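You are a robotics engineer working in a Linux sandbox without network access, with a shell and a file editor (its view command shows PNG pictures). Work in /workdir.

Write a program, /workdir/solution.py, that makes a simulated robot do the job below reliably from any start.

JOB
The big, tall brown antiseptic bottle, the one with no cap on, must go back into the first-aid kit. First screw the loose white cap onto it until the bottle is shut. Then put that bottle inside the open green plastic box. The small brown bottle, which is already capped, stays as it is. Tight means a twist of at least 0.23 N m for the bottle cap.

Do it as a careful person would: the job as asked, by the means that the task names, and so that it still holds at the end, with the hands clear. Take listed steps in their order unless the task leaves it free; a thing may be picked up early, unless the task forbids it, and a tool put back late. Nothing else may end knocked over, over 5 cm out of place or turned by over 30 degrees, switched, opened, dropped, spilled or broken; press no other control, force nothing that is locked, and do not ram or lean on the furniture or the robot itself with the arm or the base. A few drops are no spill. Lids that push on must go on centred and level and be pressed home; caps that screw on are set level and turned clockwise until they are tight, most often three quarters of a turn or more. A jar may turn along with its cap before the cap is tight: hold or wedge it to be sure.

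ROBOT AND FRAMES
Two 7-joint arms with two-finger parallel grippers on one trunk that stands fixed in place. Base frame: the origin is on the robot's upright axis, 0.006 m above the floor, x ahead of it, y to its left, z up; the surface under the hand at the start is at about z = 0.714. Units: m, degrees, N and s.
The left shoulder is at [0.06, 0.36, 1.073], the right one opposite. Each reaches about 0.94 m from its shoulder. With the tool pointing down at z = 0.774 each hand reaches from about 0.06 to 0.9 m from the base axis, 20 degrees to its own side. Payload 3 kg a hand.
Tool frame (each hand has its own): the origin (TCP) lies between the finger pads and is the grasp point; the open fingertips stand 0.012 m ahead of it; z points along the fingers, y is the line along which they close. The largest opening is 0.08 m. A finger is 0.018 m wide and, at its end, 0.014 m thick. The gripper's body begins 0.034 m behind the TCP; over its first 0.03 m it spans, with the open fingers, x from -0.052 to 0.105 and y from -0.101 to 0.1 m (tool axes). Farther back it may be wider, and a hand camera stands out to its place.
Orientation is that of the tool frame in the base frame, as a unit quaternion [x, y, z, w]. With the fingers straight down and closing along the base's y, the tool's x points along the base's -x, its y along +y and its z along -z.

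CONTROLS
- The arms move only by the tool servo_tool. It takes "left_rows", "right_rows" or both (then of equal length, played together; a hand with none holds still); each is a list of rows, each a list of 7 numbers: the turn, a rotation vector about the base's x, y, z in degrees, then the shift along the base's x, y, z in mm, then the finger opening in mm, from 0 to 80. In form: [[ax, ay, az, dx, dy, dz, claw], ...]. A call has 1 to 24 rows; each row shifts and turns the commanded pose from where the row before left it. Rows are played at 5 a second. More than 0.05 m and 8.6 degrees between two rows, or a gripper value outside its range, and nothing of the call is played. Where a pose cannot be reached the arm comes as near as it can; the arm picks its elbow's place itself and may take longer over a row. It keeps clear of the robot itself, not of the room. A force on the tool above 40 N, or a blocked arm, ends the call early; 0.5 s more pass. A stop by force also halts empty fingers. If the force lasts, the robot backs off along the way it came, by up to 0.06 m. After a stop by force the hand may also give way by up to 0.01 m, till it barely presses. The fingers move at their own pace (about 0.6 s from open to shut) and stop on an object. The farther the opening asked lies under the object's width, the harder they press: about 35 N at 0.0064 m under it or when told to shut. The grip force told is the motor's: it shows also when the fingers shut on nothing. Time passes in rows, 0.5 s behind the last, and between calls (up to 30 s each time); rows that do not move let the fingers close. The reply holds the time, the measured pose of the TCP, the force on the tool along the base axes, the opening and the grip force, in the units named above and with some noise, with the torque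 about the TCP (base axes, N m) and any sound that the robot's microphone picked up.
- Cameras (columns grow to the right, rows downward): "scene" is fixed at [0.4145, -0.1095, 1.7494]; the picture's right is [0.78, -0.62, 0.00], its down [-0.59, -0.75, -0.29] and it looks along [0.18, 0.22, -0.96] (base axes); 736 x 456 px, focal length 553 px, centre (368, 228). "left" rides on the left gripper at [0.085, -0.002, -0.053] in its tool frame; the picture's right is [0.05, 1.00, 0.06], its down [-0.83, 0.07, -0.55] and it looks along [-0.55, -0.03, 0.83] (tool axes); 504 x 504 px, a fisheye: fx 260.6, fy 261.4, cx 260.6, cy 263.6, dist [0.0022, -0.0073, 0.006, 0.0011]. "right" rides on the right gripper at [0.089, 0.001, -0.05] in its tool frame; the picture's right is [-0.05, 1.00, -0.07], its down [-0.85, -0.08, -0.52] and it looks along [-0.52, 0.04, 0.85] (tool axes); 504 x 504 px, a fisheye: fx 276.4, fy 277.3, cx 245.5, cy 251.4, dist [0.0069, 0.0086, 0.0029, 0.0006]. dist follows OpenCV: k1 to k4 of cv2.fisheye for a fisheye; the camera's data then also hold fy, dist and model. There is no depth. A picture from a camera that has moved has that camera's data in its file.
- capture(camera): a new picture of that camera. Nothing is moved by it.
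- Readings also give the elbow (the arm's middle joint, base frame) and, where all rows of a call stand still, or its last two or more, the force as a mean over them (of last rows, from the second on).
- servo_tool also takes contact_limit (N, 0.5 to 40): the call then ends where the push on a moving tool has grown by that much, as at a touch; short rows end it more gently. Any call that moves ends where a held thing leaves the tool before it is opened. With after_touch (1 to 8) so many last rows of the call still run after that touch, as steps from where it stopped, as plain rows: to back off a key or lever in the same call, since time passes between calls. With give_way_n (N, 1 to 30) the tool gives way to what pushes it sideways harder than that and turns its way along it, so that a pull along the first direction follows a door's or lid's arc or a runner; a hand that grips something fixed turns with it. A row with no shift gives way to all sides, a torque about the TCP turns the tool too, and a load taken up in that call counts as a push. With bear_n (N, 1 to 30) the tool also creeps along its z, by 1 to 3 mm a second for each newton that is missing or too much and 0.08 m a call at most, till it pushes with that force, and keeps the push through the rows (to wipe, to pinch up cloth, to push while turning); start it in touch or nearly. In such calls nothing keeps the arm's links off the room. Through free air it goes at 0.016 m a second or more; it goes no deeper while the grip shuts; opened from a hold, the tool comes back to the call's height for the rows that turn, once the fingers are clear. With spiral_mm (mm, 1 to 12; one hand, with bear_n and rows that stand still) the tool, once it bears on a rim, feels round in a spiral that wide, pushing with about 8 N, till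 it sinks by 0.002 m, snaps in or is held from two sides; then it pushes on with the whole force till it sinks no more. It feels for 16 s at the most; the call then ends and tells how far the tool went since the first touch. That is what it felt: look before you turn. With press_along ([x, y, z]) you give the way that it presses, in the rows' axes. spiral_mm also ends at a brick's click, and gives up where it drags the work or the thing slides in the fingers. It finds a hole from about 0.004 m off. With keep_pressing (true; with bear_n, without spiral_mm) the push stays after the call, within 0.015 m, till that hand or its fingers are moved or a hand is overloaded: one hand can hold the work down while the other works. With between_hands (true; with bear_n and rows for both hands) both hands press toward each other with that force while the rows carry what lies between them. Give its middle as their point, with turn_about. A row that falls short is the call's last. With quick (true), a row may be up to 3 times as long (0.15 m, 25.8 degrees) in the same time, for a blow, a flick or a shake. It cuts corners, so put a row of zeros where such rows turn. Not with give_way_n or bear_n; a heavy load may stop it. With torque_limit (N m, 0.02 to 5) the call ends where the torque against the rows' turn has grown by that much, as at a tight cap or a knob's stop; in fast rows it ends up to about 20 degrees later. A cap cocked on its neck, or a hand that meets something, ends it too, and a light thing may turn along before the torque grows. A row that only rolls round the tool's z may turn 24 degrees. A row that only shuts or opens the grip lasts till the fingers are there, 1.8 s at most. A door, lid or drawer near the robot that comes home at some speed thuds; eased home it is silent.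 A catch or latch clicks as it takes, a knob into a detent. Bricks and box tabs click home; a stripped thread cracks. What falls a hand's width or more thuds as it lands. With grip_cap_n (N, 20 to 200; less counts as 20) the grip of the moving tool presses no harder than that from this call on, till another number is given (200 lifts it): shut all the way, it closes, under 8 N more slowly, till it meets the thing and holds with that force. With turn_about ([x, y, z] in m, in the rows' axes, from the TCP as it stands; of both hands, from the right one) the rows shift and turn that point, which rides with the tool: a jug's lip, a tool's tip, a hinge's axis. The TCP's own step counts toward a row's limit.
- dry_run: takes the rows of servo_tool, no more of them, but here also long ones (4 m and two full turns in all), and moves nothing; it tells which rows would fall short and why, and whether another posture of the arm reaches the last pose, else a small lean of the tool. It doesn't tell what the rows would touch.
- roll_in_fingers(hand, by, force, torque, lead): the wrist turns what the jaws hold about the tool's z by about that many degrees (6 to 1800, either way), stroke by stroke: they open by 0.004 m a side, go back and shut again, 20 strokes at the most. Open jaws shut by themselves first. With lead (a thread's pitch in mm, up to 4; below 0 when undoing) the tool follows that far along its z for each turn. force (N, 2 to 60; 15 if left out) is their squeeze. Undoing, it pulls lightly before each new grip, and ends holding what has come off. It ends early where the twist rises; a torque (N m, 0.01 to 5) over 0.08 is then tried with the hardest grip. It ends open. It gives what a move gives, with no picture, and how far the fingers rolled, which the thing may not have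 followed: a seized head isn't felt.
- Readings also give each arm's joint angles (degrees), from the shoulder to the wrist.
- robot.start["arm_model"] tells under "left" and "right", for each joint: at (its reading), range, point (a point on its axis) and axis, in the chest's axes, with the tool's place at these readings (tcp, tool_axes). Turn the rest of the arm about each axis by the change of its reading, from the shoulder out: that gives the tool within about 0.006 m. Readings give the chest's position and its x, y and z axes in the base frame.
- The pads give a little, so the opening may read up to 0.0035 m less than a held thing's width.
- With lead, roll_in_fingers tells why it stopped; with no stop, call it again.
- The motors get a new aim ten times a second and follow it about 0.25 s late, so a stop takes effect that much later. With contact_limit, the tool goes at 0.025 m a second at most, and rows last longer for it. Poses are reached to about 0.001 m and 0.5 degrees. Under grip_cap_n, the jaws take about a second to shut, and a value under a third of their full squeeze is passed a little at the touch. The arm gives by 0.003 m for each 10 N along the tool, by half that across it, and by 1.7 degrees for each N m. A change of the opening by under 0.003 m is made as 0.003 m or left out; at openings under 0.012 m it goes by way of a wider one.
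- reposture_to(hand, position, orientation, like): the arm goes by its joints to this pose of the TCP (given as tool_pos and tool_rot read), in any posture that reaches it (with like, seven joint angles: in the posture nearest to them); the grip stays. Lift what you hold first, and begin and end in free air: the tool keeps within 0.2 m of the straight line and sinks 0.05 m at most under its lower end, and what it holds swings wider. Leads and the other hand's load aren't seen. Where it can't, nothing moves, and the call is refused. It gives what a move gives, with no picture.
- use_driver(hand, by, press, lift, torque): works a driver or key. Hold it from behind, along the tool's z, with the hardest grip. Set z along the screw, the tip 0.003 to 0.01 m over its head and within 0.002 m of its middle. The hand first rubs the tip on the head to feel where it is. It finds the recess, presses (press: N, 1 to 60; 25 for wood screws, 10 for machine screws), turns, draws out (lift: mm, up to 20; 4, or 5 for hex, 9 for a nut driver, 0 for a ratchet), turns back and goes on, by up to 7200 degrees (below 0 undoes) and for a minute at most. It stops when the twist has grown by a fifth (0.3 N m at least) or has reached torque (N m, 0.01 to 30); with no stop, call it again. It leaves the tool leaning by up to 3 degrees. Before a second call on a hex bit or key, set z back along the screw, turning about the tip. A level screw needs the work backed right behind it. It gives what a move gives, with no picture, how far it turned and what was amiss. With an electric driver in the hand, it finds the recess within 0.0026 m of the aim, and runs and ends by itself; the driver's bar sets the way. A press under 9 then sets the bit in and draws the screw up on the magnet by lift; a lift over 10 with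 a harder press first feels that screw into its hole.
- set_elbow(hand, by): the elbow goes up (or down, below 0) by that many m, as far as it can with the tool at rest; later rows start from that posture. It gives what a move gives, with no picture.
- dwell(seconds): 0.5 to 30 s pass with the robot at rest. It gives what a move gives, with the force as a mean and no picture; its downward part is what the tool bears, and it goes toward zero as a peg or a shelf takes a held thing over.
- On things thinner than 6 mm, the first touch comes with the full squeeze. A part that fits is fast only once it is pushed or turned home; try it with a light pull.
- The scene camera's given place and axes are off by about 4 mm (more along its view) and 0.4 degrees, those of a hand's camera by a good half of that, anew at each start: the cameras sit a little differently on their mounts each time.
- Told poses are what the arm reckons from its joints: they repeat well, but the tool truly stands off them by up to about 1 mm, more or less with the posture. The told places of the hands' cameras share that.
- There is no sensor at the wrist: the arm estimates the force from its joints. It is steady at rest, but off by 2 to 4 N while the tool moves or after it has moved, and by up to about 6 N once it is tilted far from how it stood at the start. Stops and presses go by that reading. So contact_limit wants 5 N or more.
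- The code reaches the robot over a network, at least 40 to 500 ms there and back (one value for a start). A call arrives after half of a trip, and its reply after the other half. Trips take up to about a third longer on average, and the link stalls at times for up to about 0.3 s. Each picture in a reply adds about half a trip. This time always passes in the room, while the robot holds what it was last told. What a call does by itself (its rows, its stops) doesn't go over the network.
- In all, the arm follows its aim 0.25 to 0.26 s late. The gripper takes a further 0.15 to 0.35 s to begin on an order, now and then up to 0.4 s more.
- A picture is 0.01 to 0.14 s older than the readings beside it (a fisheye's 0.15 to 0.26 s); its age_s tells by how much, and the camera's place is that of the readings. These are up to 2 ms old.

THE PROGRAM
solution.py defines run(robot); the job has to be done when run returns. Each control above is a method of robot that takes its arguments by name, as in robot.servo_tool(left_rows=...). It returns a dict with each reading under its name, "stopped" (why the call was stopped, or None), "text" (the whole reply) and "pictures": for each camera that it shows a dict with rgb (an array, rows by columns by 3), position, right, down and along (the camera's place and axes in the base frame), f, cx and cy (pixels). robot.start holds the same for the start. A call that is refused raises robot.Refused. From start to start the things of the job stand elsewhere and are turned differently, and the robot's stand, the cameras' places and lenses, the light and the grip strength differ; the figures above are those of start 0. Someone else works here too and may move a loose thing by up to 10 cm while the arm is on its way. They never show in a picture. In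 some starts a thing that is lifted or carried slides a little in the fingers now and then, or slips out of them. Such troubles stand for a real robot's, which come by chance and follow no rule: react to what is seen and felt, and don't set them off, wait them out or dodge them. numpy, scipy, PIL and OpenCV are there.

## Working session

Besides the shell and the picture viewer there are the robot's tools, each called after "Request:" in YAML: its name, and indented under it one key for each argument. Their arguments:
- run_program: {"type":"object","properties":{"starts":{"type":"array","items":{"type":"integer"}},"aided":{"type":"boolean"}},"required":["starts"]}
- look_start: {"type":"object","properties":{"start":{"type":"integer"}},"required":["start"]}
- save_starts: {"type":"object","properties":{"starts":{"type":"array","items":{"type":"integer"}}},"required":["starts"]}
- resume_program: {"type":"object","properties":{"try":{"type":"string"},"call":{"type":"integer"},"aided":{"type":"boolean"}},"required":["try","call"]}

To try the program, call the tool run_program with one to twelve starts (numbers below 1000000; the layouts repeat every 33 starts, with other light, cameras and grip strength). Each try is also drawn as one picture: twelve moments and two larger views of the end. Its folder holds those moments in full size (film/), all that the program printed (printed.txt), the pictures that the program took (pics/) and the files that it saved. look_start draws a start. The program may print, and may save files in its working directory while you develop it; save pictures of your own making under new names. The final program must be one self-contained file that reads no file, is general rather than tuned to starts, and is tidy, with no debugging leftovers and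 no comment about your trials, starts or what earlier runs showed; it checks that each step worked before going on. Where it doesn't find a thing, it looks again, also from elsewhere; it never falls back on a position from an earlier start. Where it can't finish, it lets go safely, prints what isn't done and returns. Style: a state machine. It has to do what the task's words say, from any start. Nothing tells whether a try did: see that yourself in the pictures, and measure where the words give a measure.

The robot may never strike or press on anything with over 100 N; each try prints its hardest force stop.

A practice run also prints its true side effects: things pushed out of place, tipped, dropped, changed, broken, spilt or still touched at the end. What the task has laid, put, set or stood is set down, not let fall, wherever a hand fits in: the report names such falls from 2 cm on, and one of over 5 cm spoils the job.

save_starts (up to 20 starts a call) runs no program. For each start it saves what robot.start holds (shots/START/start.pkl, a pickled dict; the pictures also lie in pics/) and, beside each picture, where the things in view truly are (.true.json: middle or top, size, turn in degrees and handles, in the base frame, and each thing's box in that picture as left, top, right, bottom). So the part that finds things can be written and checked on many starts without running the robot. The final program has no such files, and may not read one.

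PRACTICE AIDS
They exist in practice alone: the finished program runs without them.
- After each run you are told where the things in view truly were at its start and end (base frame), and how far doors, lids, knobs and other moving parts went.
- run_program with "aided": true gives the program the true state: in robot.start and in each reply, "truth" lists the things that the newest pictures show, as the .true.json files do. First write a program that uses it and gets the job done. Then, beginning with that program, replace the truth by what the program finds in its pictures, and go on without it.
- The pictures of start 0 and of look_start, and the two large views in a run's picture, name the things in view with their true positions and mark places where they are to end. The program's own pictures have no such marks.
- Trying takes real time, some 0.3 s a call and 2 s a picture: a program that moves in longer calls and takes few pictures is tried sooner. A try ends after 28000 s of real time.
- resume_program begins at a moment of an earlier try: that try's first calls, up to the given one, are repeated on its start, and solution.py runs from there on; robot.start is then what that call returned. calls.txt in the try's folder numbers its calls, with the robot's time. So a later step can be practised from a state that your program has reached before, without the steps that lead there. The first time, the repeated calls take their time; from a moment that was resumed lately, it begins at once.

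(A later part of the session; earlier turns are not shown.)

```bash
cd /workdir; mkdir -p dev; cat > dev/summ.py <<'E'
import json,pickle,glob,numpy as np,sys
def things(s):
    out={}
    for c in ('scene','left','right'):
        for t in json.load(open(f'/workdir/shots/{s}/pics/000_{c}.true.json'))['things']:
            out[(t['name'],tuple(t['centre']))]=t
    return list(out.values())
if __name__=='__main__':
  for s in range(40):
    T=things(s); st=pickle.load(open(f'/workdir/shots/{s}/start.pkl','rb'))
    print('==',s,'L',st['left_tool_pos'],'R',st['right_tool_pos'],'cam',st['pictures']['scene']['position'],st['pictures']['scene']['f'])
    for t in T:
        if t['name'] in('antiseptic bottle','bottle cap','first-aid box'):
            print('   ',t['name'][:10],t['centre'],t['size'],t['yaw'],t['tilt'],t['foot_top_z'])
E
python3 dev/summ.py
```

```text
== 0 L [0.471, 0.3243, 1.0391] R [0.6478, -0.1321, 1.0078] cam [ 0.4145 -0.1095  1.7494] 552.6
    antiseptic [0.471, 0.048, 0.78] [0.053, 0.031, 0.132] 180.0 0 [0.714, 0.846]
    first-aid  [0.862, 0.099, 0.751] [0.145, 0.237, 0.074] -89.0 0 [0.714, 0.788]
    antiseptic [0.78, 0.099, 0.729] [0.042, 0.025, 0.1] 1.0 90 [0.716, 0.742]
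    bottle cap [0.594, 0.131, 0.724] [0.023, 0.023, 0.021] -101.0 0 [0.714, 0.735]
    bottle cap [0.78, 0.142, 0.729] [0.023, 0.023, 0.021] 1.0 90 [0.717, 0.741]
== 1 L [0.4449, 0.44, 1.0549] R [0.5194, -0.0276, 1.0151] cam [0.8189 0.4249 1.7194] 626.4
    antiseptic [0.613, 0.268, 0.783] [0.053, 0.031, 0.132] -161.0 0 [0.717, 0.849]
    first-aid  [0.84, 0.183, 0.754] [0.145, 0.237, 0.074] -83.0 0 [0.717, 0.791]
    bottle cap [0.555, 0.194, 0.727] [0.023, 0.023, 0.021] -91.0 0 [0.717, 0.738]
    antiseptic [0.759, 0.174, 0.732] [0.042, 0.025, 0.1] 7.0 90 [0.719, 0.745]
    bottle cap [0.753, 0.216, 0.732] [0.023, 0.023, 0.021] 7.0 90 [0.72, 0.744]
== 2 L [0.5568, 0.2382, 1.1075] R [0.5637, -0.2386, 1.1] cam [ 0.4259 -0.1456  1.7441] 622.1
    antiseptic [0.464, -0.092, 0.792] [0.053, 0.031, 0.132] -167.0 0 [0.726, 0.858]
    first-aid  [0.775, 0.028, 0.763] [0.145, 0.237, 0.074] -90.0 0 [0.726, 0.8]
    bottle cap [0.499, 0.063, 0.736] [0.023, 0.023, 0.021] -46.0 0 [0.726, 0.747]
    bottle cap [0.694, 0.072, 0.741] [0.023, 0.023, 0.021] 0.0 90 [0.729, 0.753]
    antiseptic [0.694, 0.029, 0.741] [0.042, 0.025, 0.1] 0.0 90 [0.728, 0.755]
== 3 L [0.485, 0.1865, 1.061] R [0.4717, -0.2169, 1.0575] cam [0.8664 0.2173 1.6841] 567.1
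    antiseptic [0.573, -0.061, 0.795] [0.053, 0.031, 0.132] 99.0 0 [0.729, 0.861]
    first-aid  [0.82, 0.015, 0.766] [0.145, 0.237, 0.074] -85.0 0 [0.729, 0.803]
    bottle cap [0.555, 0.044, 0.74] [0.023, 0.023, 0.021] -31.0 0 [0.729, 0.75]
    bottle cap [0.734, 0.051, 0.745] [0.023, 0.023, 0.021] 6.0 90 [0.733, 0.757]
    antiseptic [0.739, 0.008, 0.745] [0.042, 0.025, 0.1] 6.0 90 [0.732, 0.758]
== 4 L [0.5978, 0.255, 1.0422] R [0.5426, -0.2774, 1.0908] cam [ 0.7053 -0.1267  2.0858] 626.4
    antiseptic [0.714, -0.168, 0.777] [0.053, 0.031, 0.132] -14.0 0 [0.711, 0.843]
    first-aid  [0.841, 0.097, 0.748] [0.145, 0.237, 0.074] -94.0 0 [0.711, 0.785]
    bottle cap [0.57, 0.163, 0.721] [0.023, 0.023, 0.021] -44.0 0 [0.711, 0.732]
    bottle cap [0.763, 0.147, 0.726] [0.023, 0.023, 0.021] -4.0 90 [0.714, 0.738]
    antiseptic [0.76, 0.104, 0.726] [0.042, 0.025, 0.1] -4.0 90 [0.713, 0.739]
== 5 L [0.4683, 0.3428, 1.0037] R [0.4913, -0.1576, 1.0054] cam [0.4201 0.0585 1.7731] 423.8
    antiseptic [0.455, 0.11, 0.782] [0.053, 0.031, 0.132] 8.0 0 [0.716, 0.848]
    first-aid  [0.795, 0.06, 0.753] [0.145, 0.237, 0.074] -87.0 0 [0.716, 0.79]
    bottle cap [0.535, 0.078, 0.726] [0.023, 0.023, 0.021] -43.0 0 [0.716, 0.737]
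    antiseptic [0.714, 0.056, 0.731] [0.042, 0.025, 0.1] 3.0 90 [0.718, 0.744]
    bottle cap [0.711, 0.099, 0.731] [0.023, 0.023, 0.021] 3.0 90 [0.719, 0.743]
== 6 L [0.5536, 0.2382, 1.1028] R [0.5389, -0.2511, 1.022] cam [ 0.7071 -0.0072  1.7959] 411.6
    antiseptic [0.532, -0.199, 0.792] [0.053, 0.031, 0.132] 12.0 0 [0.726, 0.858]
    first-aid  [0.854, 0.116, 0.763] [0.145, 0.237, 0.074] -88.0 0 [0.726, 0.8]
    bottle cap [0.582, 0.136, 0.736] [0.023, 0.023, 0.021] -42.0 0 [0.726, 0.747]
    bottle cap [0.77, 0.156, 0.741] [0.023, 0.023, 0.021] 3.0 90 [0.729, 0.753]
    antiseptic [0.772, 0.113, 0.741] [0.042, 0.025, 0.1] 3.0 90 [0.728, 0.754]
== 7 L [0.5781, 0.134, 1.0514] R [0.4498, -0.3263, 1.0873] cam [ 0.5347 -0.2491  1.7724] 626.4
    antiseptic [0.452, -0.258, 0.786] [0.053, 0.031, 0.132] -56.0 0 [0.72, 0.852]
    first-aid  [0.811, 0.039, 0.757] [0.145, 0.237, 0.074] -87.0 0 [0.72, 0.794]
    bottle cap [0.529, 0.075, 0.73] [0.023, 0.023, 0.021] -47.0 0 [0.72, 0.741]
    bottle cap [0.727, 0.079, 0.735] [0.023, 0.023, 0.021] 3.0 90 [0.723, 0.747]
    antiseptic [0.729, 0.036, 0.735] [0.042, 0.025, 0.1] 3.0 90 [0.722, 0.748]
== 8 L [0.4553, 0.2516, 1.059] R [0.6631, -0.1353, 1.0635] cam [ 0.4263 -0.027   1.7828] 461.6
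    antiseptic [0.41, 0.013, 0.779] [0.053, 0.031, 0.132] -161.0 0 [0.713, 0.845]
    first-aid  [0.797, 0.121, 0.75] [0.145, 0.237, 0.074] -83.0 0 [0.713, 0.787]
    bottle cap [0.524, 0.12, 0.724] [0.023, 0.023, 0.021] -102.0 0 [0.713, 0.734]
    antiseptic [0.716, 0.112, 0.729] [0.042, 0.025, 0.1] 7.0 90 [0.715, 0.742]
    bottle cap [0.711, 0.154, 0.728] [0.023, 0.023, 0.021] 7.0 90 [0.717, 0.74]
== 9 L [0.5343, 0.2245, 1.039] R [0.52, -0.1991, 1.007] cam [ 0.4444 -0.0541  1.8224] 408.9
    antiseptic [0.384, -0.036, 0.785] [0.053, 0.031, 0.132] -1.0 0 [0.719, 0.851]
    first-aid  [0.836, -0.025, 0.756] [0.145, 0.237, 0.074] -95.0 0 [0.719, 0.793]
    bottle cap [0.586, 0.041, 0.73] [0.023, 0.023, 0.021] -102.0 0 [0.719, 0.74]
    antiseptic [0.754, -0.017, 0.735] [0.042, 0.025, 0.1] -5.0 90 [0.722, 0.748]
    bottle cap [0.758, 0.026, 0.735] [0.023, 0.023, 0.021] -5.0 90 [0.723, 0.747]
== 10 L [0.5453, 0.1049, 1.064] R [0.4666, -0.2575, 1.0148] cam [ 0.7923 -0.4877  2.0648] 626.4
    antiseptic [0.457, -0.269, 0.794] [0.053, 0.031, 0.132] -124.0 0 [0.728, 0.86]
    first-aid  [0.825, 0.01, 0.765] [0.145, 0.237, 0.074] -95.0 0 [0.728, 0.802]
    bottle cap [0.554, 0.079, 0.739] [0.023, 0.023, 0.021] -138.0 0 [0.728, 0.749]
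    bottle cap [0.747, 0.06, 0.744] [0.023, 0.023, 0.021] -4.0 90 [0.732, 0.756]
    antiseptic [0.743, 0.017, 0.744] [0.042, 0.025, 0.1] -4.0 90 [0.731, 0.757]
== 11 L [0.5683, 0.1703, 1.011] R [0.5201, -0.3016, 1.0079] cam [ 0.3555 -0.1097  2.1454] 622.5
    antiseptic [0.372, -0.224, 0.781] [0.053, 0.031, 0.132] 17.0 0 [0.715, 0.847]
    first-aid  [0.775, 0.074, 0.752] [0.145, 0.237, 0.074] -89.0 0 [0.715, 0.789]
    bottle cap [0.512, 0.128, 0.726] [0.023, 0.023, 0.021] -93.0 0 [0.715, 0.736]
    bottle cap [0.693, 0.117, 0.731] [0.023, 0.023, 0.021] 1.0 90 [0.719, 0.743]
    antiseptic [0.693, 0.074, 0.731] [0.042, 0.025, 0.1] 1.0 90 [0.718, 0.744]
== 12 L [0.6324, 0.1771, 1.1078] R [0.6002, -0.2943, 1.0985] cam [ 0.4967 -0.2301  2.1558] 626.4
    antiseptic [0.411, -0.164, 0.785] [0.053, 0.031, 0.132] 131.0 0 [0.719, 0.851]
    first-aid  [0.835, 0.087, 0.756] [0.145, 0.237, 0.074] -87.0 0 [0.719, 0.793]
    bottle cap [0.555, 0.115, 0.729] [0.023, 0.023, 0.021] -42.0 0 [0.719, 0.74]
    bottle cap [0.751, 0.127, 0.734] [0.023, 0.023, 0.021] 3.0 90 [0.722, 0.746]
    antiseptic [0.753, 0.084, 0.734] [0.042, 0.025, 0.1] 3.0 90 [0.721, 0.747]
== 13 L [0.5806, 0.1042, 1.0279] R [0.4935, -0.2746, 1.0442] cam [ 0.5524 -0.2746  1.7436] 626.4
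    antiseptic [0.533, -0.229, 0.795] [0.053, 0.031, 0.132] -157.0 0 [0.729, 0.861]
    first-aid  [0.842, 0.02, 0.766] [0.145, 0.237, 0.074] -93.0 0 [0.729, 0.803]
    bottle cap [0.569, 0.066, 0.739] [0.023, 0.023, 0.021] -65.0 0 [0.729, 0.75]
    bottle cap [0.762, 0.068, 0.744] [0.023, 0.023, 0.021] -2.0 90 [0.732, 0.756]
    antiseptic [0.76, 0.025, 0.744] [0.042, 0.025, 0.1] -2.0 90 [0.731, 0.757]
== 14 L [0.624, 0.2844, 1.0383] R [0.5284, -0.1523, 1.0159] cam [0.4539 0.0355 1.794 ] 427.4
    antiseptic [0.489, 0.083, 0.787] [0.053, 0.031, 0.132] 76.0 0 [0.721, 0.853]
    first-aid  [0.833, -0.031, 0.758] [0.145, 0.237, 0.074] -94.0 0 [0.721, 0.795]
    bottle cap [0.567, 0.037, 0.732] [0.023, 0.023, 0.021] -36.0 0 [0.721, 0.742]
    antiseptic [0.751, -0.025, 0.737] [0.042, 0.025, 0.1] -4.0 90 [0.723, 0.75]
    bottle cap [0.754, 0.018, 0.736] [0.023, 0.023, 0.021] -4.0 90 [0.725, 0.748]
== 15 L [0.6196, 0.2595, 1.0719] R [0.5985, -0.3463, 1.0356] cam [ 0.7083 -0.1285  2.0768] 626.4
    antiseptic [0.644, -0.067, 0.778] [0.053, 0.031, 0.132] 105.0 0 [0.712, 0.844]
    first-aid  [0.803, -0.052, 0.749] [0.145, 0.237, 0.074] -95.0 0 [0.712, 0.786]
    bottle cap [0.549, 0.024, 0.723] [0.023, 0.023, 0.021] -148.0 0 [0.712, 0.733]
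    bottle cap [0.725, -0.001, 0.727] [0.023, 0.023, 0.021] -5.0 90 [0.716, 0.739]
    antiseptic [0.722, -0.044, 0.728] [0.042, 0.025, 0.1] -5.0 90 [0.714, 0.741]
== 16 L [0.6282, 0.155, 1.0309] R [0.4162, -0.3159, 1.056] cam [ 0.4644 -0.1825  1.7783] 577.1
    antiseptic [0.426, -0.231, 0.777] [0.053, 0.031, 0.132] -33.0 0 [0.711, 0.843]
    first-aid  [0.815, 0.018, 0.748] [0.145, 0.237, 0.074] -92.0 0 [0.711, 0.785]
    bottle cap [0.564, 0.072, 0.722] [0.023, 0.023, 0.021] -41.0 0 [0.711, 0.732]
    bottle cap [0.735, 0.064, 0.727] [0.023, 0.023, 0.021] -2.0 90 [0.715, 0.739]
    antiseptic [0.733, 0.021, 0.727] [0.042, 0.025, 0.1] -2.0 90 [0.714, 0.74]
== 17 L [0.4984, 0.2826, 1.0121] R [0.628, -0.1639, 1.0493] cam [ 0.6279 -0.0906  1.7277] 626.4
    antiseptic [0.631, 0.104, 0.793] [0.053, 0.031, 0.132] 171.0 0 [0.727, 0.859]
    first-aid  [0.862, 0.118, 0.764] [0.145, 0.237, 0.074] -88.0 0 [0.727, 0.801]
    bottle cap [0.599, 0.157, 0.737] [0.023, 0.023, 0.021] -104.0 0 [0.727, 0.748]
    bottle cap [0.779, 0.159, 0.742] [0.023, 0.023, 0.021] 2.0 90 [0.73, 0.754]
    antiseptic [0.78, 0.116, 0.742] [0.042, 0.025, 0.1] 2.0 90 [0.729, 0.756]
== 18 L [0.5747, 0.2643, 1.0407] R [0.6384, -0.2837, 1.0122] cam [0.8438 0.0047 1.7335] 479.3
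    antiseptic [0.615, -0.032, 0.791] [0.053, 0.031, 0.132] 157.0 0 [0.725, 0.857]
    first-aid  [0.857, -0.028, 0.762] [0.145, 0.237, 0.074] -92.0 0 [0.725, 0.799]
    bottle cap [0.588, 0.036, 0.736] [0.023, 0.023, 0.021] -133.0 0 [0.725, 0.746]
    antiseptic [0.775, -0.024, 0.741] [0.042, 0.025, 0.1] -2.0 90 [0.728, 0.754]
    bottle cap [0.777, 0.019, 0.741] [0.023, 0.023, 0.021] -2.0 90 [0.729, 0.753]
== 19 L [0.5258, 0.3288, 1.1003] R [0.6223, -0.198, 1.0708] cam [0.5031 0.1511 1.7422] 626.4
    antiseptic [0.529, 0.14, 0.781] [0.053, 0.031, 0.132] -111.0 0 [0.715, 0.847]
    first-aid  [0.82, 0.064, 0.752] [0.145, 0.237, 0.074] -86.0 0 [0.715, 0.789]
    antiseptic [0.738, 0.058, 0.73] [0.042, 0.025, 0.1] 5.0 90 [0.717, 0.744]
    bottle cap [0.546, 0.076, 0.725] [0.023, 0.023, 0.021] -52.0 0 [0.715, 0.736]
== 20 L [0.5669, 0.3816, 1.0706] R [0.5631, -0.1725, 1.1064] cam [0.4439 0.1037 1.8246] 626.4
    antiseptic [0.372, 0.102, 0.795] [0.053, 0.031, 0.132] 57.0 0 [0.729, 0.861]
    first-aid  [0.785, 0.086, 0.766] [0.145, 0.237, 0.074] -86.0 0 [0.729, 0.803]
    bottle cap [0.514, 0.118, 0.739] [0.023, 0.023, 0.021] -40.0 0 [0.729, 0.75]
    bottle cap [0.701, 0.123, 0.744] [0.023, 0.023, 0.021] 4.0 90 [0.732, 0.756]
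== 21 L [0.5811, 0.332, 1.0718] R [0.5855, -0.1537, 1.0846] cam [0.5873 0.0025 1.7331] 626.4
    antiseptic [0.604, -0.004, 0.784] [0.053, 0.031, 0.132] 77.0 0 [0.718, 0.85]
    first-aid  [0.776, 0.162, 0.755] [0.145, 0.237, 0.074] -83.0 0 [0.718, 0.792]
    bottle cap [0.689, 0.195, 0.733] [0.023, 0.023, 0.021] 7.0 90 [0.721, 0.745]
    bottle cap [0.506, 0.179, 0.728] [0.023, 0.023, 0.021] -65.0 0 [0.718, 0.739]
    antiseptic [0.695, 0.152, 0.733] [0.042, 0.025, 0.1] 7.0 90 [0.72, 0.747]
== 22 L [0.4928, 0.2877, 1.0286] R [0.5852, -0.2124, 1.1199] cam [ 0.8085 -0.1177  1.7517] 425.4
    antiseptic [0.367, 0.022, 0.794] [0.053, 0.031, 0.132] 52.0 0 [0.728, 0.86]
    first-aid  [0.782, 0.054, 0.765] [0.145, 0.237, 0.074] -89.0 0 [0.728, 0.802]
    bottle cap [0.518, 0.084, 0.738] [0.023, 0.023, 0.021] -82.0 0 [0.728, 0.749]
    bottle cap [0.699, 0.096, 0.743] [0.023, 0.023, 0.021] 1.0 90 [0.731, 0.755]
    antiseptic [0.7, 0.053, 0.743] [0.042, 0.025, 0.1] 1.0 90 [0.73, 0.756]
== 23 L [0.601, 0.263, 1.0724] R [0.659, -0.1721, 1.0461] cam [ 0.3871 -0.1528  1.7336] 591.2
    antiseptic [0.501, 0.045, 0.789] [0.053, 0.031, 0.132] 144.0 0 [0.723, 0.855]
    first-aid  [0.86, 0.033, 0.76] [0.145, 0.237, 0.074] -93.0 0 [0.723, 0.797]
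    bottle cap [0.587, 0.089, 0.734] [0.023, 0.023, 0.021] -69.0 0 [0.723, 0.744]
    antiseptic [0.778, 0.039, 0.739] [0.042, 0.025, 0.1] -3.0 90 [0.725, 0.752]
    bottle cap [0.781, 0.082, 0.739] [0.023, 0.023, 0.021] -3.0 90 [0.727, 0.75]
== 24 L [0.5269, 0.2152, 1.0115] R [0.5002, -0.2236, 1.0821] cam [0.8632 0.1459 1.7292] 437.7
    antiseptic [0.518, -0.236, 0.793] [0.053, 0.031, 0.132] -86.0 0 [0.727, 0.859]
    first-aid  [0.81, 0.085, 0.764] [0.145, 0.237, 0.074] -89.0 0 [0.727, 0.801]
    bottle cap [0.545, 0.119, 0.737] [0.023, 0.023, 0.021] -70.0 0 [0.727, 0.748]
    bottle cap [0.727, 0.128, 0.742] [0.023, 0.023, 0.021] 1.0 90 [0.73, 0.754]
    antiseptic [0.728, 0.085, 0.742] [0.042, 0.025, 0.1] 1.0 90 [0.729, 0.755]
== 25 L [0.5514, 0.1986, 1.0373] R [0.5192, -0.2902, 1.0904] cam [ 0.4669 -0.0919  1.7822] 422.5
    antiseptic [0.463, -0.05, 0.78] [0.053, 0.031, 0.132] 111.0 0 [0.714, 0.846]
    first-aid  [0.838, -0.084, 0.751] [0.145, 0.237, 0.074] -95.0 0 [0.714, 0.788]
    bottle cap [0.574, -0.024, 0.724] [0.023, 0.023, 0.021] -145.0 0 [0.714, 0.735]
    bottle cap [0.76, -0.033, 0.729] [0.023, 0.023, 0.021] -5.0 90 [0.717, 0.741]
== 26 L [0.6496, 0.2255, 1.0421] R [0.4378, -0.2955, 1.0566] cam [ 0.2152 -0.1018  1.8007] 368.8
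    antiseptic [0.299, -0.118, 0.778] [0.053, 0.031, 0.132] -89.0 0 [0.712, 0.844]
    first-aid  [0.812, -0.064, 0.749] [0.145, 0.237, 0.074] -96.0 0 [0.712, 0.786]
    bottle cap [0.56, 0.012, 0.723] [0.023, 0.023, 0.021] -145.0 0 [0.712, 0.733]
    bottle cap [0.734, -0.012, 0.728] [0.023, 0.023, 0.021] -5.0 90 [0.716, 0.74]
    antiseptic [0.73, -0.055, 0.728] [0.042, 0.025, 0.1] -5.0 90 [0.715, 0.741]
== 27 L [0.629, 0.225, 1.1022] R [0.5013, -0.1926, 1.0661] cam [ 0.7579 -0.068   1.7298] 472.6
    antiseptic [0.686, -0.102, 0.781] [0.053, 0.031, 0.132] -82.0 0 [0.715, 0.847]
    first-aid  [0.895, -0.003, 0.752] [0.145, 0.237, 0.074] -95.0 0 [0.715, 0.789]
    bottle cap [0.644, 0.075, 0.725] [0.023, 0.023, 0.021] -102.0 0 [0.715, 0.736]
== 28 L [0.5945, 0.1606, 1.0134] R [0.4486, -0.2909, 1.0573] cam [ 0.7241 -0.2037  1.7428] 626.4
    antiseptic [0.656, -0.228, 0.78] [0.053, 0.031, 0.132] 5.0 0 [0.714, 0.846]
    first-aid  [0.836, 0.098, 0.751] [0.145, 0.237, 0.074] -83.0 0 [0.714, 0.788]
    bottle cap [0.579, 0.106, 0.725] [0.023, 0.023, 0.021] -134.0 0 [0.714, 0.735]
    bottle cap [0.749, 0.132, 0.73] [0.023, 0.023, 0.021] 7.0 90 [0.718, 0.742]
    antiseptic [0.754, 0.089, 0.73] [0.042, 0.025, 0.1] 7.0 90 [0.717, 0.743]
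== 29 L [0.5376, 0.119, 1.0928] R [0.398, -0.3617, 1.0211] cam [ 0.4142 -0.2772  2.1355] 626.4
    antiseptic [0.45, -0.289, 0.795] [0.053, 0.031, 0.132] 113.0 0 [0.729, 0.861]
    first-aid  [0.847, -0.026, 0.766] [0.145, 0.237, 0.074] -92.0 0 [0.729, 0.803]
    bottle cap [0.596, 0.026, 0.74] [0.023, 0.023, 0.021] -106.0 0 [0.729, 0.75]
    bottle cap [0.767, 0.021, 0.744] [0.023, 0.023, 0.021] -2.0 90 [0.733, 0.756]
    antiseptic [0.765, -0.022, 0.745] [0.042, 0.025, 0.1] -2.0 90 [0.731, 0.758]
== 30 L [0.5402, 0.2867, 1.0646] R [0.5564, -0.193, 1.0532] cam [0.4796 0.3131 1.8167] 626.4
    antiseptic [0.283, -0.009, 0.796] [0.053, 0.031, 0.132] -52.0 0 [0.73, 0.862]
    first-aid  [0.77, 0.06, 0.767] [0.145, 0.237, 0.074] -87.0 0 [0.73, 0.804]
    bottle cap [0.51, 0.096, 0.74] [0.023, 0.023, 0.021] -103.0 0 [0.73, 0.751]
    bottle cap [0.686, 0.099, 0.745] [0.023, 0.023, 0.021] 3.0 90 [0.733, 0.757]
    antiseptic [0.688, 0.056, 0.745] [0.042, 0.025, 0.1] 3.0 90 [0.732, 0.758]
== 31 L [0.497, 0.2224, 1.0086] R [0.6447, -0.1585, 1.1] cam [ 0.5317 -0.0389  1.7584] 626.4
    antiseptic [0.454, -0.034, 0.786] [0.053, 0.031, 0.132] -107.0 0 [0.72, 0.852]
    first-aid  [0.766, 0.092, 0.757] [0.145, 0.237, 0.074] -88.0 0 [0.72, 0.794]
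    bottle cap [0.503, 0.122, 0.73] [0.023, 0.023, 0.021] -113.0 0 [0.72, 0.741]
    bottle cap [0.682, 0.132, 0.735] [0.023, 0.023, 0.021] 2.0 90 [0.723, 0.747]
    antiseptic [0.684, 0.089, 0.735] [0.042, 0.025, 0.1] 2.0 90 [0.722, 0.748]
== 32 L [0.6201, 0.2982, 1.0846] R [0.5782, -0.1391, 1.0957] cam [0.1621 0.2014 1.7828] 551.5
    antiseptic [0.329, -0.032, 0.794] [0.053, 0.031, 0.132] -130.0 0 [0.728, 0.86]
    first-aid  [0.824, 0.116, 0.765] [0.145, 0.237, 0.074] -88.0 0 [0.728, 0.802]
    bottle cap [0.567, 0.142, 0.739] [0.023, 0.023, 0.021] -115.0 0 [0.728, 0.749]
    bottle cap [0.741, 0.157, 0.743] [0.023, 0.023, 0.021] 2.0 90 [0.732, 0.755]
    antiseptic [0.742, 0.114, 0.744] [0.042, 0.025, 0.1] 2.0 90 [0.73, 0.757]
== 33 L [0.5827, 0.3242, 1.0743] R [0.6084, -0.1678, 1.0839] cam [0.5299 0.1496 2.1386] 626.4
    antiseptic [0.471, 0.049, 0.78] [0.053, 0.031, 0.132] 180.0 0 [0.714, 0.846]
    first-aid  [0.862, 0.1, 0.751] [0.145, 0.237, 0.074] -89.0 0 [0.714, 0.788]
    bottle cap [0.594, 0.132, 0.724] [0.023, 0.023, 0.021] -101.0 0 [0.714, 0.735]
    bottle cap [0.78, 0.143, 0.729] [0.023, 0.023, 0.021] 1.0 90 [0.717, 0.741]
== 34 L [0.4146, 0.31, 1.0818] R [0.6192, -0.0293, 1.0984] cam [0.6586 0.2096 1.7448] 626.4
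    antiseptic [0.613, 0.268, 0.783] [0.053, 0.031, 0.132] -161.0 0 [0.717, 0.849]
    first-aid  [0.84, 0.183, 0.754] [0.145, 0.237, 0.074] -83.0 0 [0.717, 0.791]
    bottle cap [0.555, 0.194, 0.727] [0.023, 0.023, 0.021] -91.0 0 [0.717, 0.738]
    antiseptic [0.759, 0.174, 0.732] [0.042, 0.025, 0.1] 7.0 90 [0.719, 0.745]
== 35 L [0.5421, 0.1434, 1.1146] R [0.5892, -0.2324, 1.0722] cam [ 0.2558 -0.0034  1.7077] 441.4
    antiseptic [0.464, -0.092, 0.792] [0.053, 0.031, 0.132] -167.0 0 [0.726, 0.858]
    first-aid  [0.775, 0.028, 0.763] [0.145, 0.237, 0.074] -90.0 0 [0.726, 0.8]
    bottle cap [0.499, 0.063, 0.736] [0.023, 0.023, 0.021] -46.0 0 [0.726, 0.747]
    bottle cap [0.694, 0.072, 0.741] [0.023, 0.023, 0.021] 0.0 90 [0.729, 0.753]
    antiseptic [0.694, 0.029, 0.741] [0.042, 0.025, 0.1] 0.0 90 [0.728, 0.755]
== 36 L [0.5887, 0.2122, 1.0971] R [0.5835, -0.3245, 1.0972] cam [0.8426 0.0584 1.7059] 451.5
    antiseptic [0.573, -0.061, 0.795] [0.053, 0.031, 0.132] 99.0 0 [0.729, 0.861]
    first-aid  [0.82, 0.015, 0.766] [0.145, 0.237, 0.074] -85.0 0 [0.729, 0.803]
    bottle cap [0.555, 0.044, 0.74] [0.023, 0.023, 0.021] -31.0 0 [0.729, 0.75]
    bottle cap [0.734, 0.051, 0.745] [0.023, 0.023, 0.021] 6.0 90 [0.733, 0.757]
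    antiseptic [0.739, 0.008, 0.745] [0.042, 0.025, 0.1] 6.0 90 [0.732, 0.758]
== 37 L [0.568, 0.2281, 1.1006] R [0.5945, -0.2706, 1.0205] cam [ 0.7425 -0.0978  1.7363] 540.4
    antiseptic [0.714, -0.168, 0.777] [0.053, 0.031, 0.132] -14.0 0 [0.711, 0.843]
    first-aid  [0.841, 0.097, 0.748] [0.145, 0.237, 0.074] -94.0 0 [0.711, 0.785]
    bottle cap [0.57, 0.163, 0.721] [0.023, 0.023, 0.021] -44.0 0 [0.711, 0.732]
    bottle cap [0.763, 0.147, 0.726] [0.023, 0.023, 0.021] -4.0 90 [0.714, 0.738]
    antiseptic [0.76, 0.104, 0.726] [0.042, 0.025, 0.1] -4.0 90 [0.713, 0.739]
== 38 L [0.5904, 0.3325, 1.0931] R [0.5821, -0.1188, 1.0155] cam [0.4891 0.0409 1.7831] 433.9
    antiseptic [0.455, 0.11, 0.782] [0.053, 0.031, 0.132] 8.0 0 [0.716, 0.848]
    first-aid  [0.795, 0.06, 0.753] [0.145, 0.237, 0.074] -87.0 0 [0.716, 0.79]
    bottle cap [0.535, 0.078, 0.726] [0.023, 0.023, 0.021] -43.0 0 [0.716, 0.737]
    antiseptic [0.714, 0.056, 0.731] [0.042, 0.025, 0.1] 3.0 90 [0.718, 0.744]
    bottle cap [0.711, 0.099, 0.731] [0.023, 0.023, 0.021] 3.0 90 [0.719, 0.743]
== 39 L [0.5816, 0.2489, 1.1131] R [0.561, -0.3035, 1.0691] cam [ 0.4498 -0.133   2.1232] 626.4
    antiseptic [0.532, -0.199, 0.792] [0.053, 0.031, 0.132] 12.0 0 [0.726, 0.858]
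    first-aid  [0.854, 0.116, 0.763] [0.145, 0.237, 0.074] -88.0 0 [0.726, 0.8]
    bottle cap [0.582, 0.135, 0.736] [0.023, 0.023, 0.021] -42.0 0 [0.726, 0.747]
    bottle cap [0.77, 0.156, 0.741] [0.023, 0.023, 0.021] 3.0 90 [0.729, 0.753]
    antiseptic [0.772, 0.113, 0.741] [0.042, 0.025, 0.1] 3.0 90 [0.728, 0.754]
```

```bash
cd /workdir; cat > dev/mont.py <<'E'
import sys,cv2,numpy as np
def mont(files,out,cols=3,scale=1.0):
    ims=[cv2.imread(f) if isinstance(f,str) else f for f in files]
    ims=[cv2.resize(i,None,fx=scale,fy=scale,interpolation=cv2.INTER_AREA if scale<1 else cv2.INTER_CUBIC) for i in ims]
    h=max(i.shape[0] for i in ims);w=max(i.shape[1] for i in ims)
    rows=(len(ims)+cols-1)//cols
    M=np.zeros((rows*h,cols*w,3),np.uint8)
    for k,i in enumerate(ims):
        M[k//cols*h:k//cols*h+i.shape[0],k%cols*w:k%cols*w+i.shape[1]]=i
    cv2.imwrite(out,M)
if __name__=='__main__':
    mont(sys.argv[4:],sys.argv[1],int(sys.argv[2]),float(sys.argv[3]))
E
python3 dev/mont.py dev/m1.png 3 0.85 $(for s in 1 2 3 4 5 7 15 17 21; do echo shots/$s/pics/000_scene.png; done)
python3 dev/mont.py dev/m2.png 3 0.85 $(for s in 18 19 20 26 27 28 30 31 32; do echo shots/$s/pics/000_scene.png; done)
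python3 dev/mont.py dev/m3.png 4 0.9 $(for s in 1 4 15 17 27 30; do echo shots/$s/pics/000_left.png shots/$s/pics/000_right.png; done)
```

```text
(no output)
```

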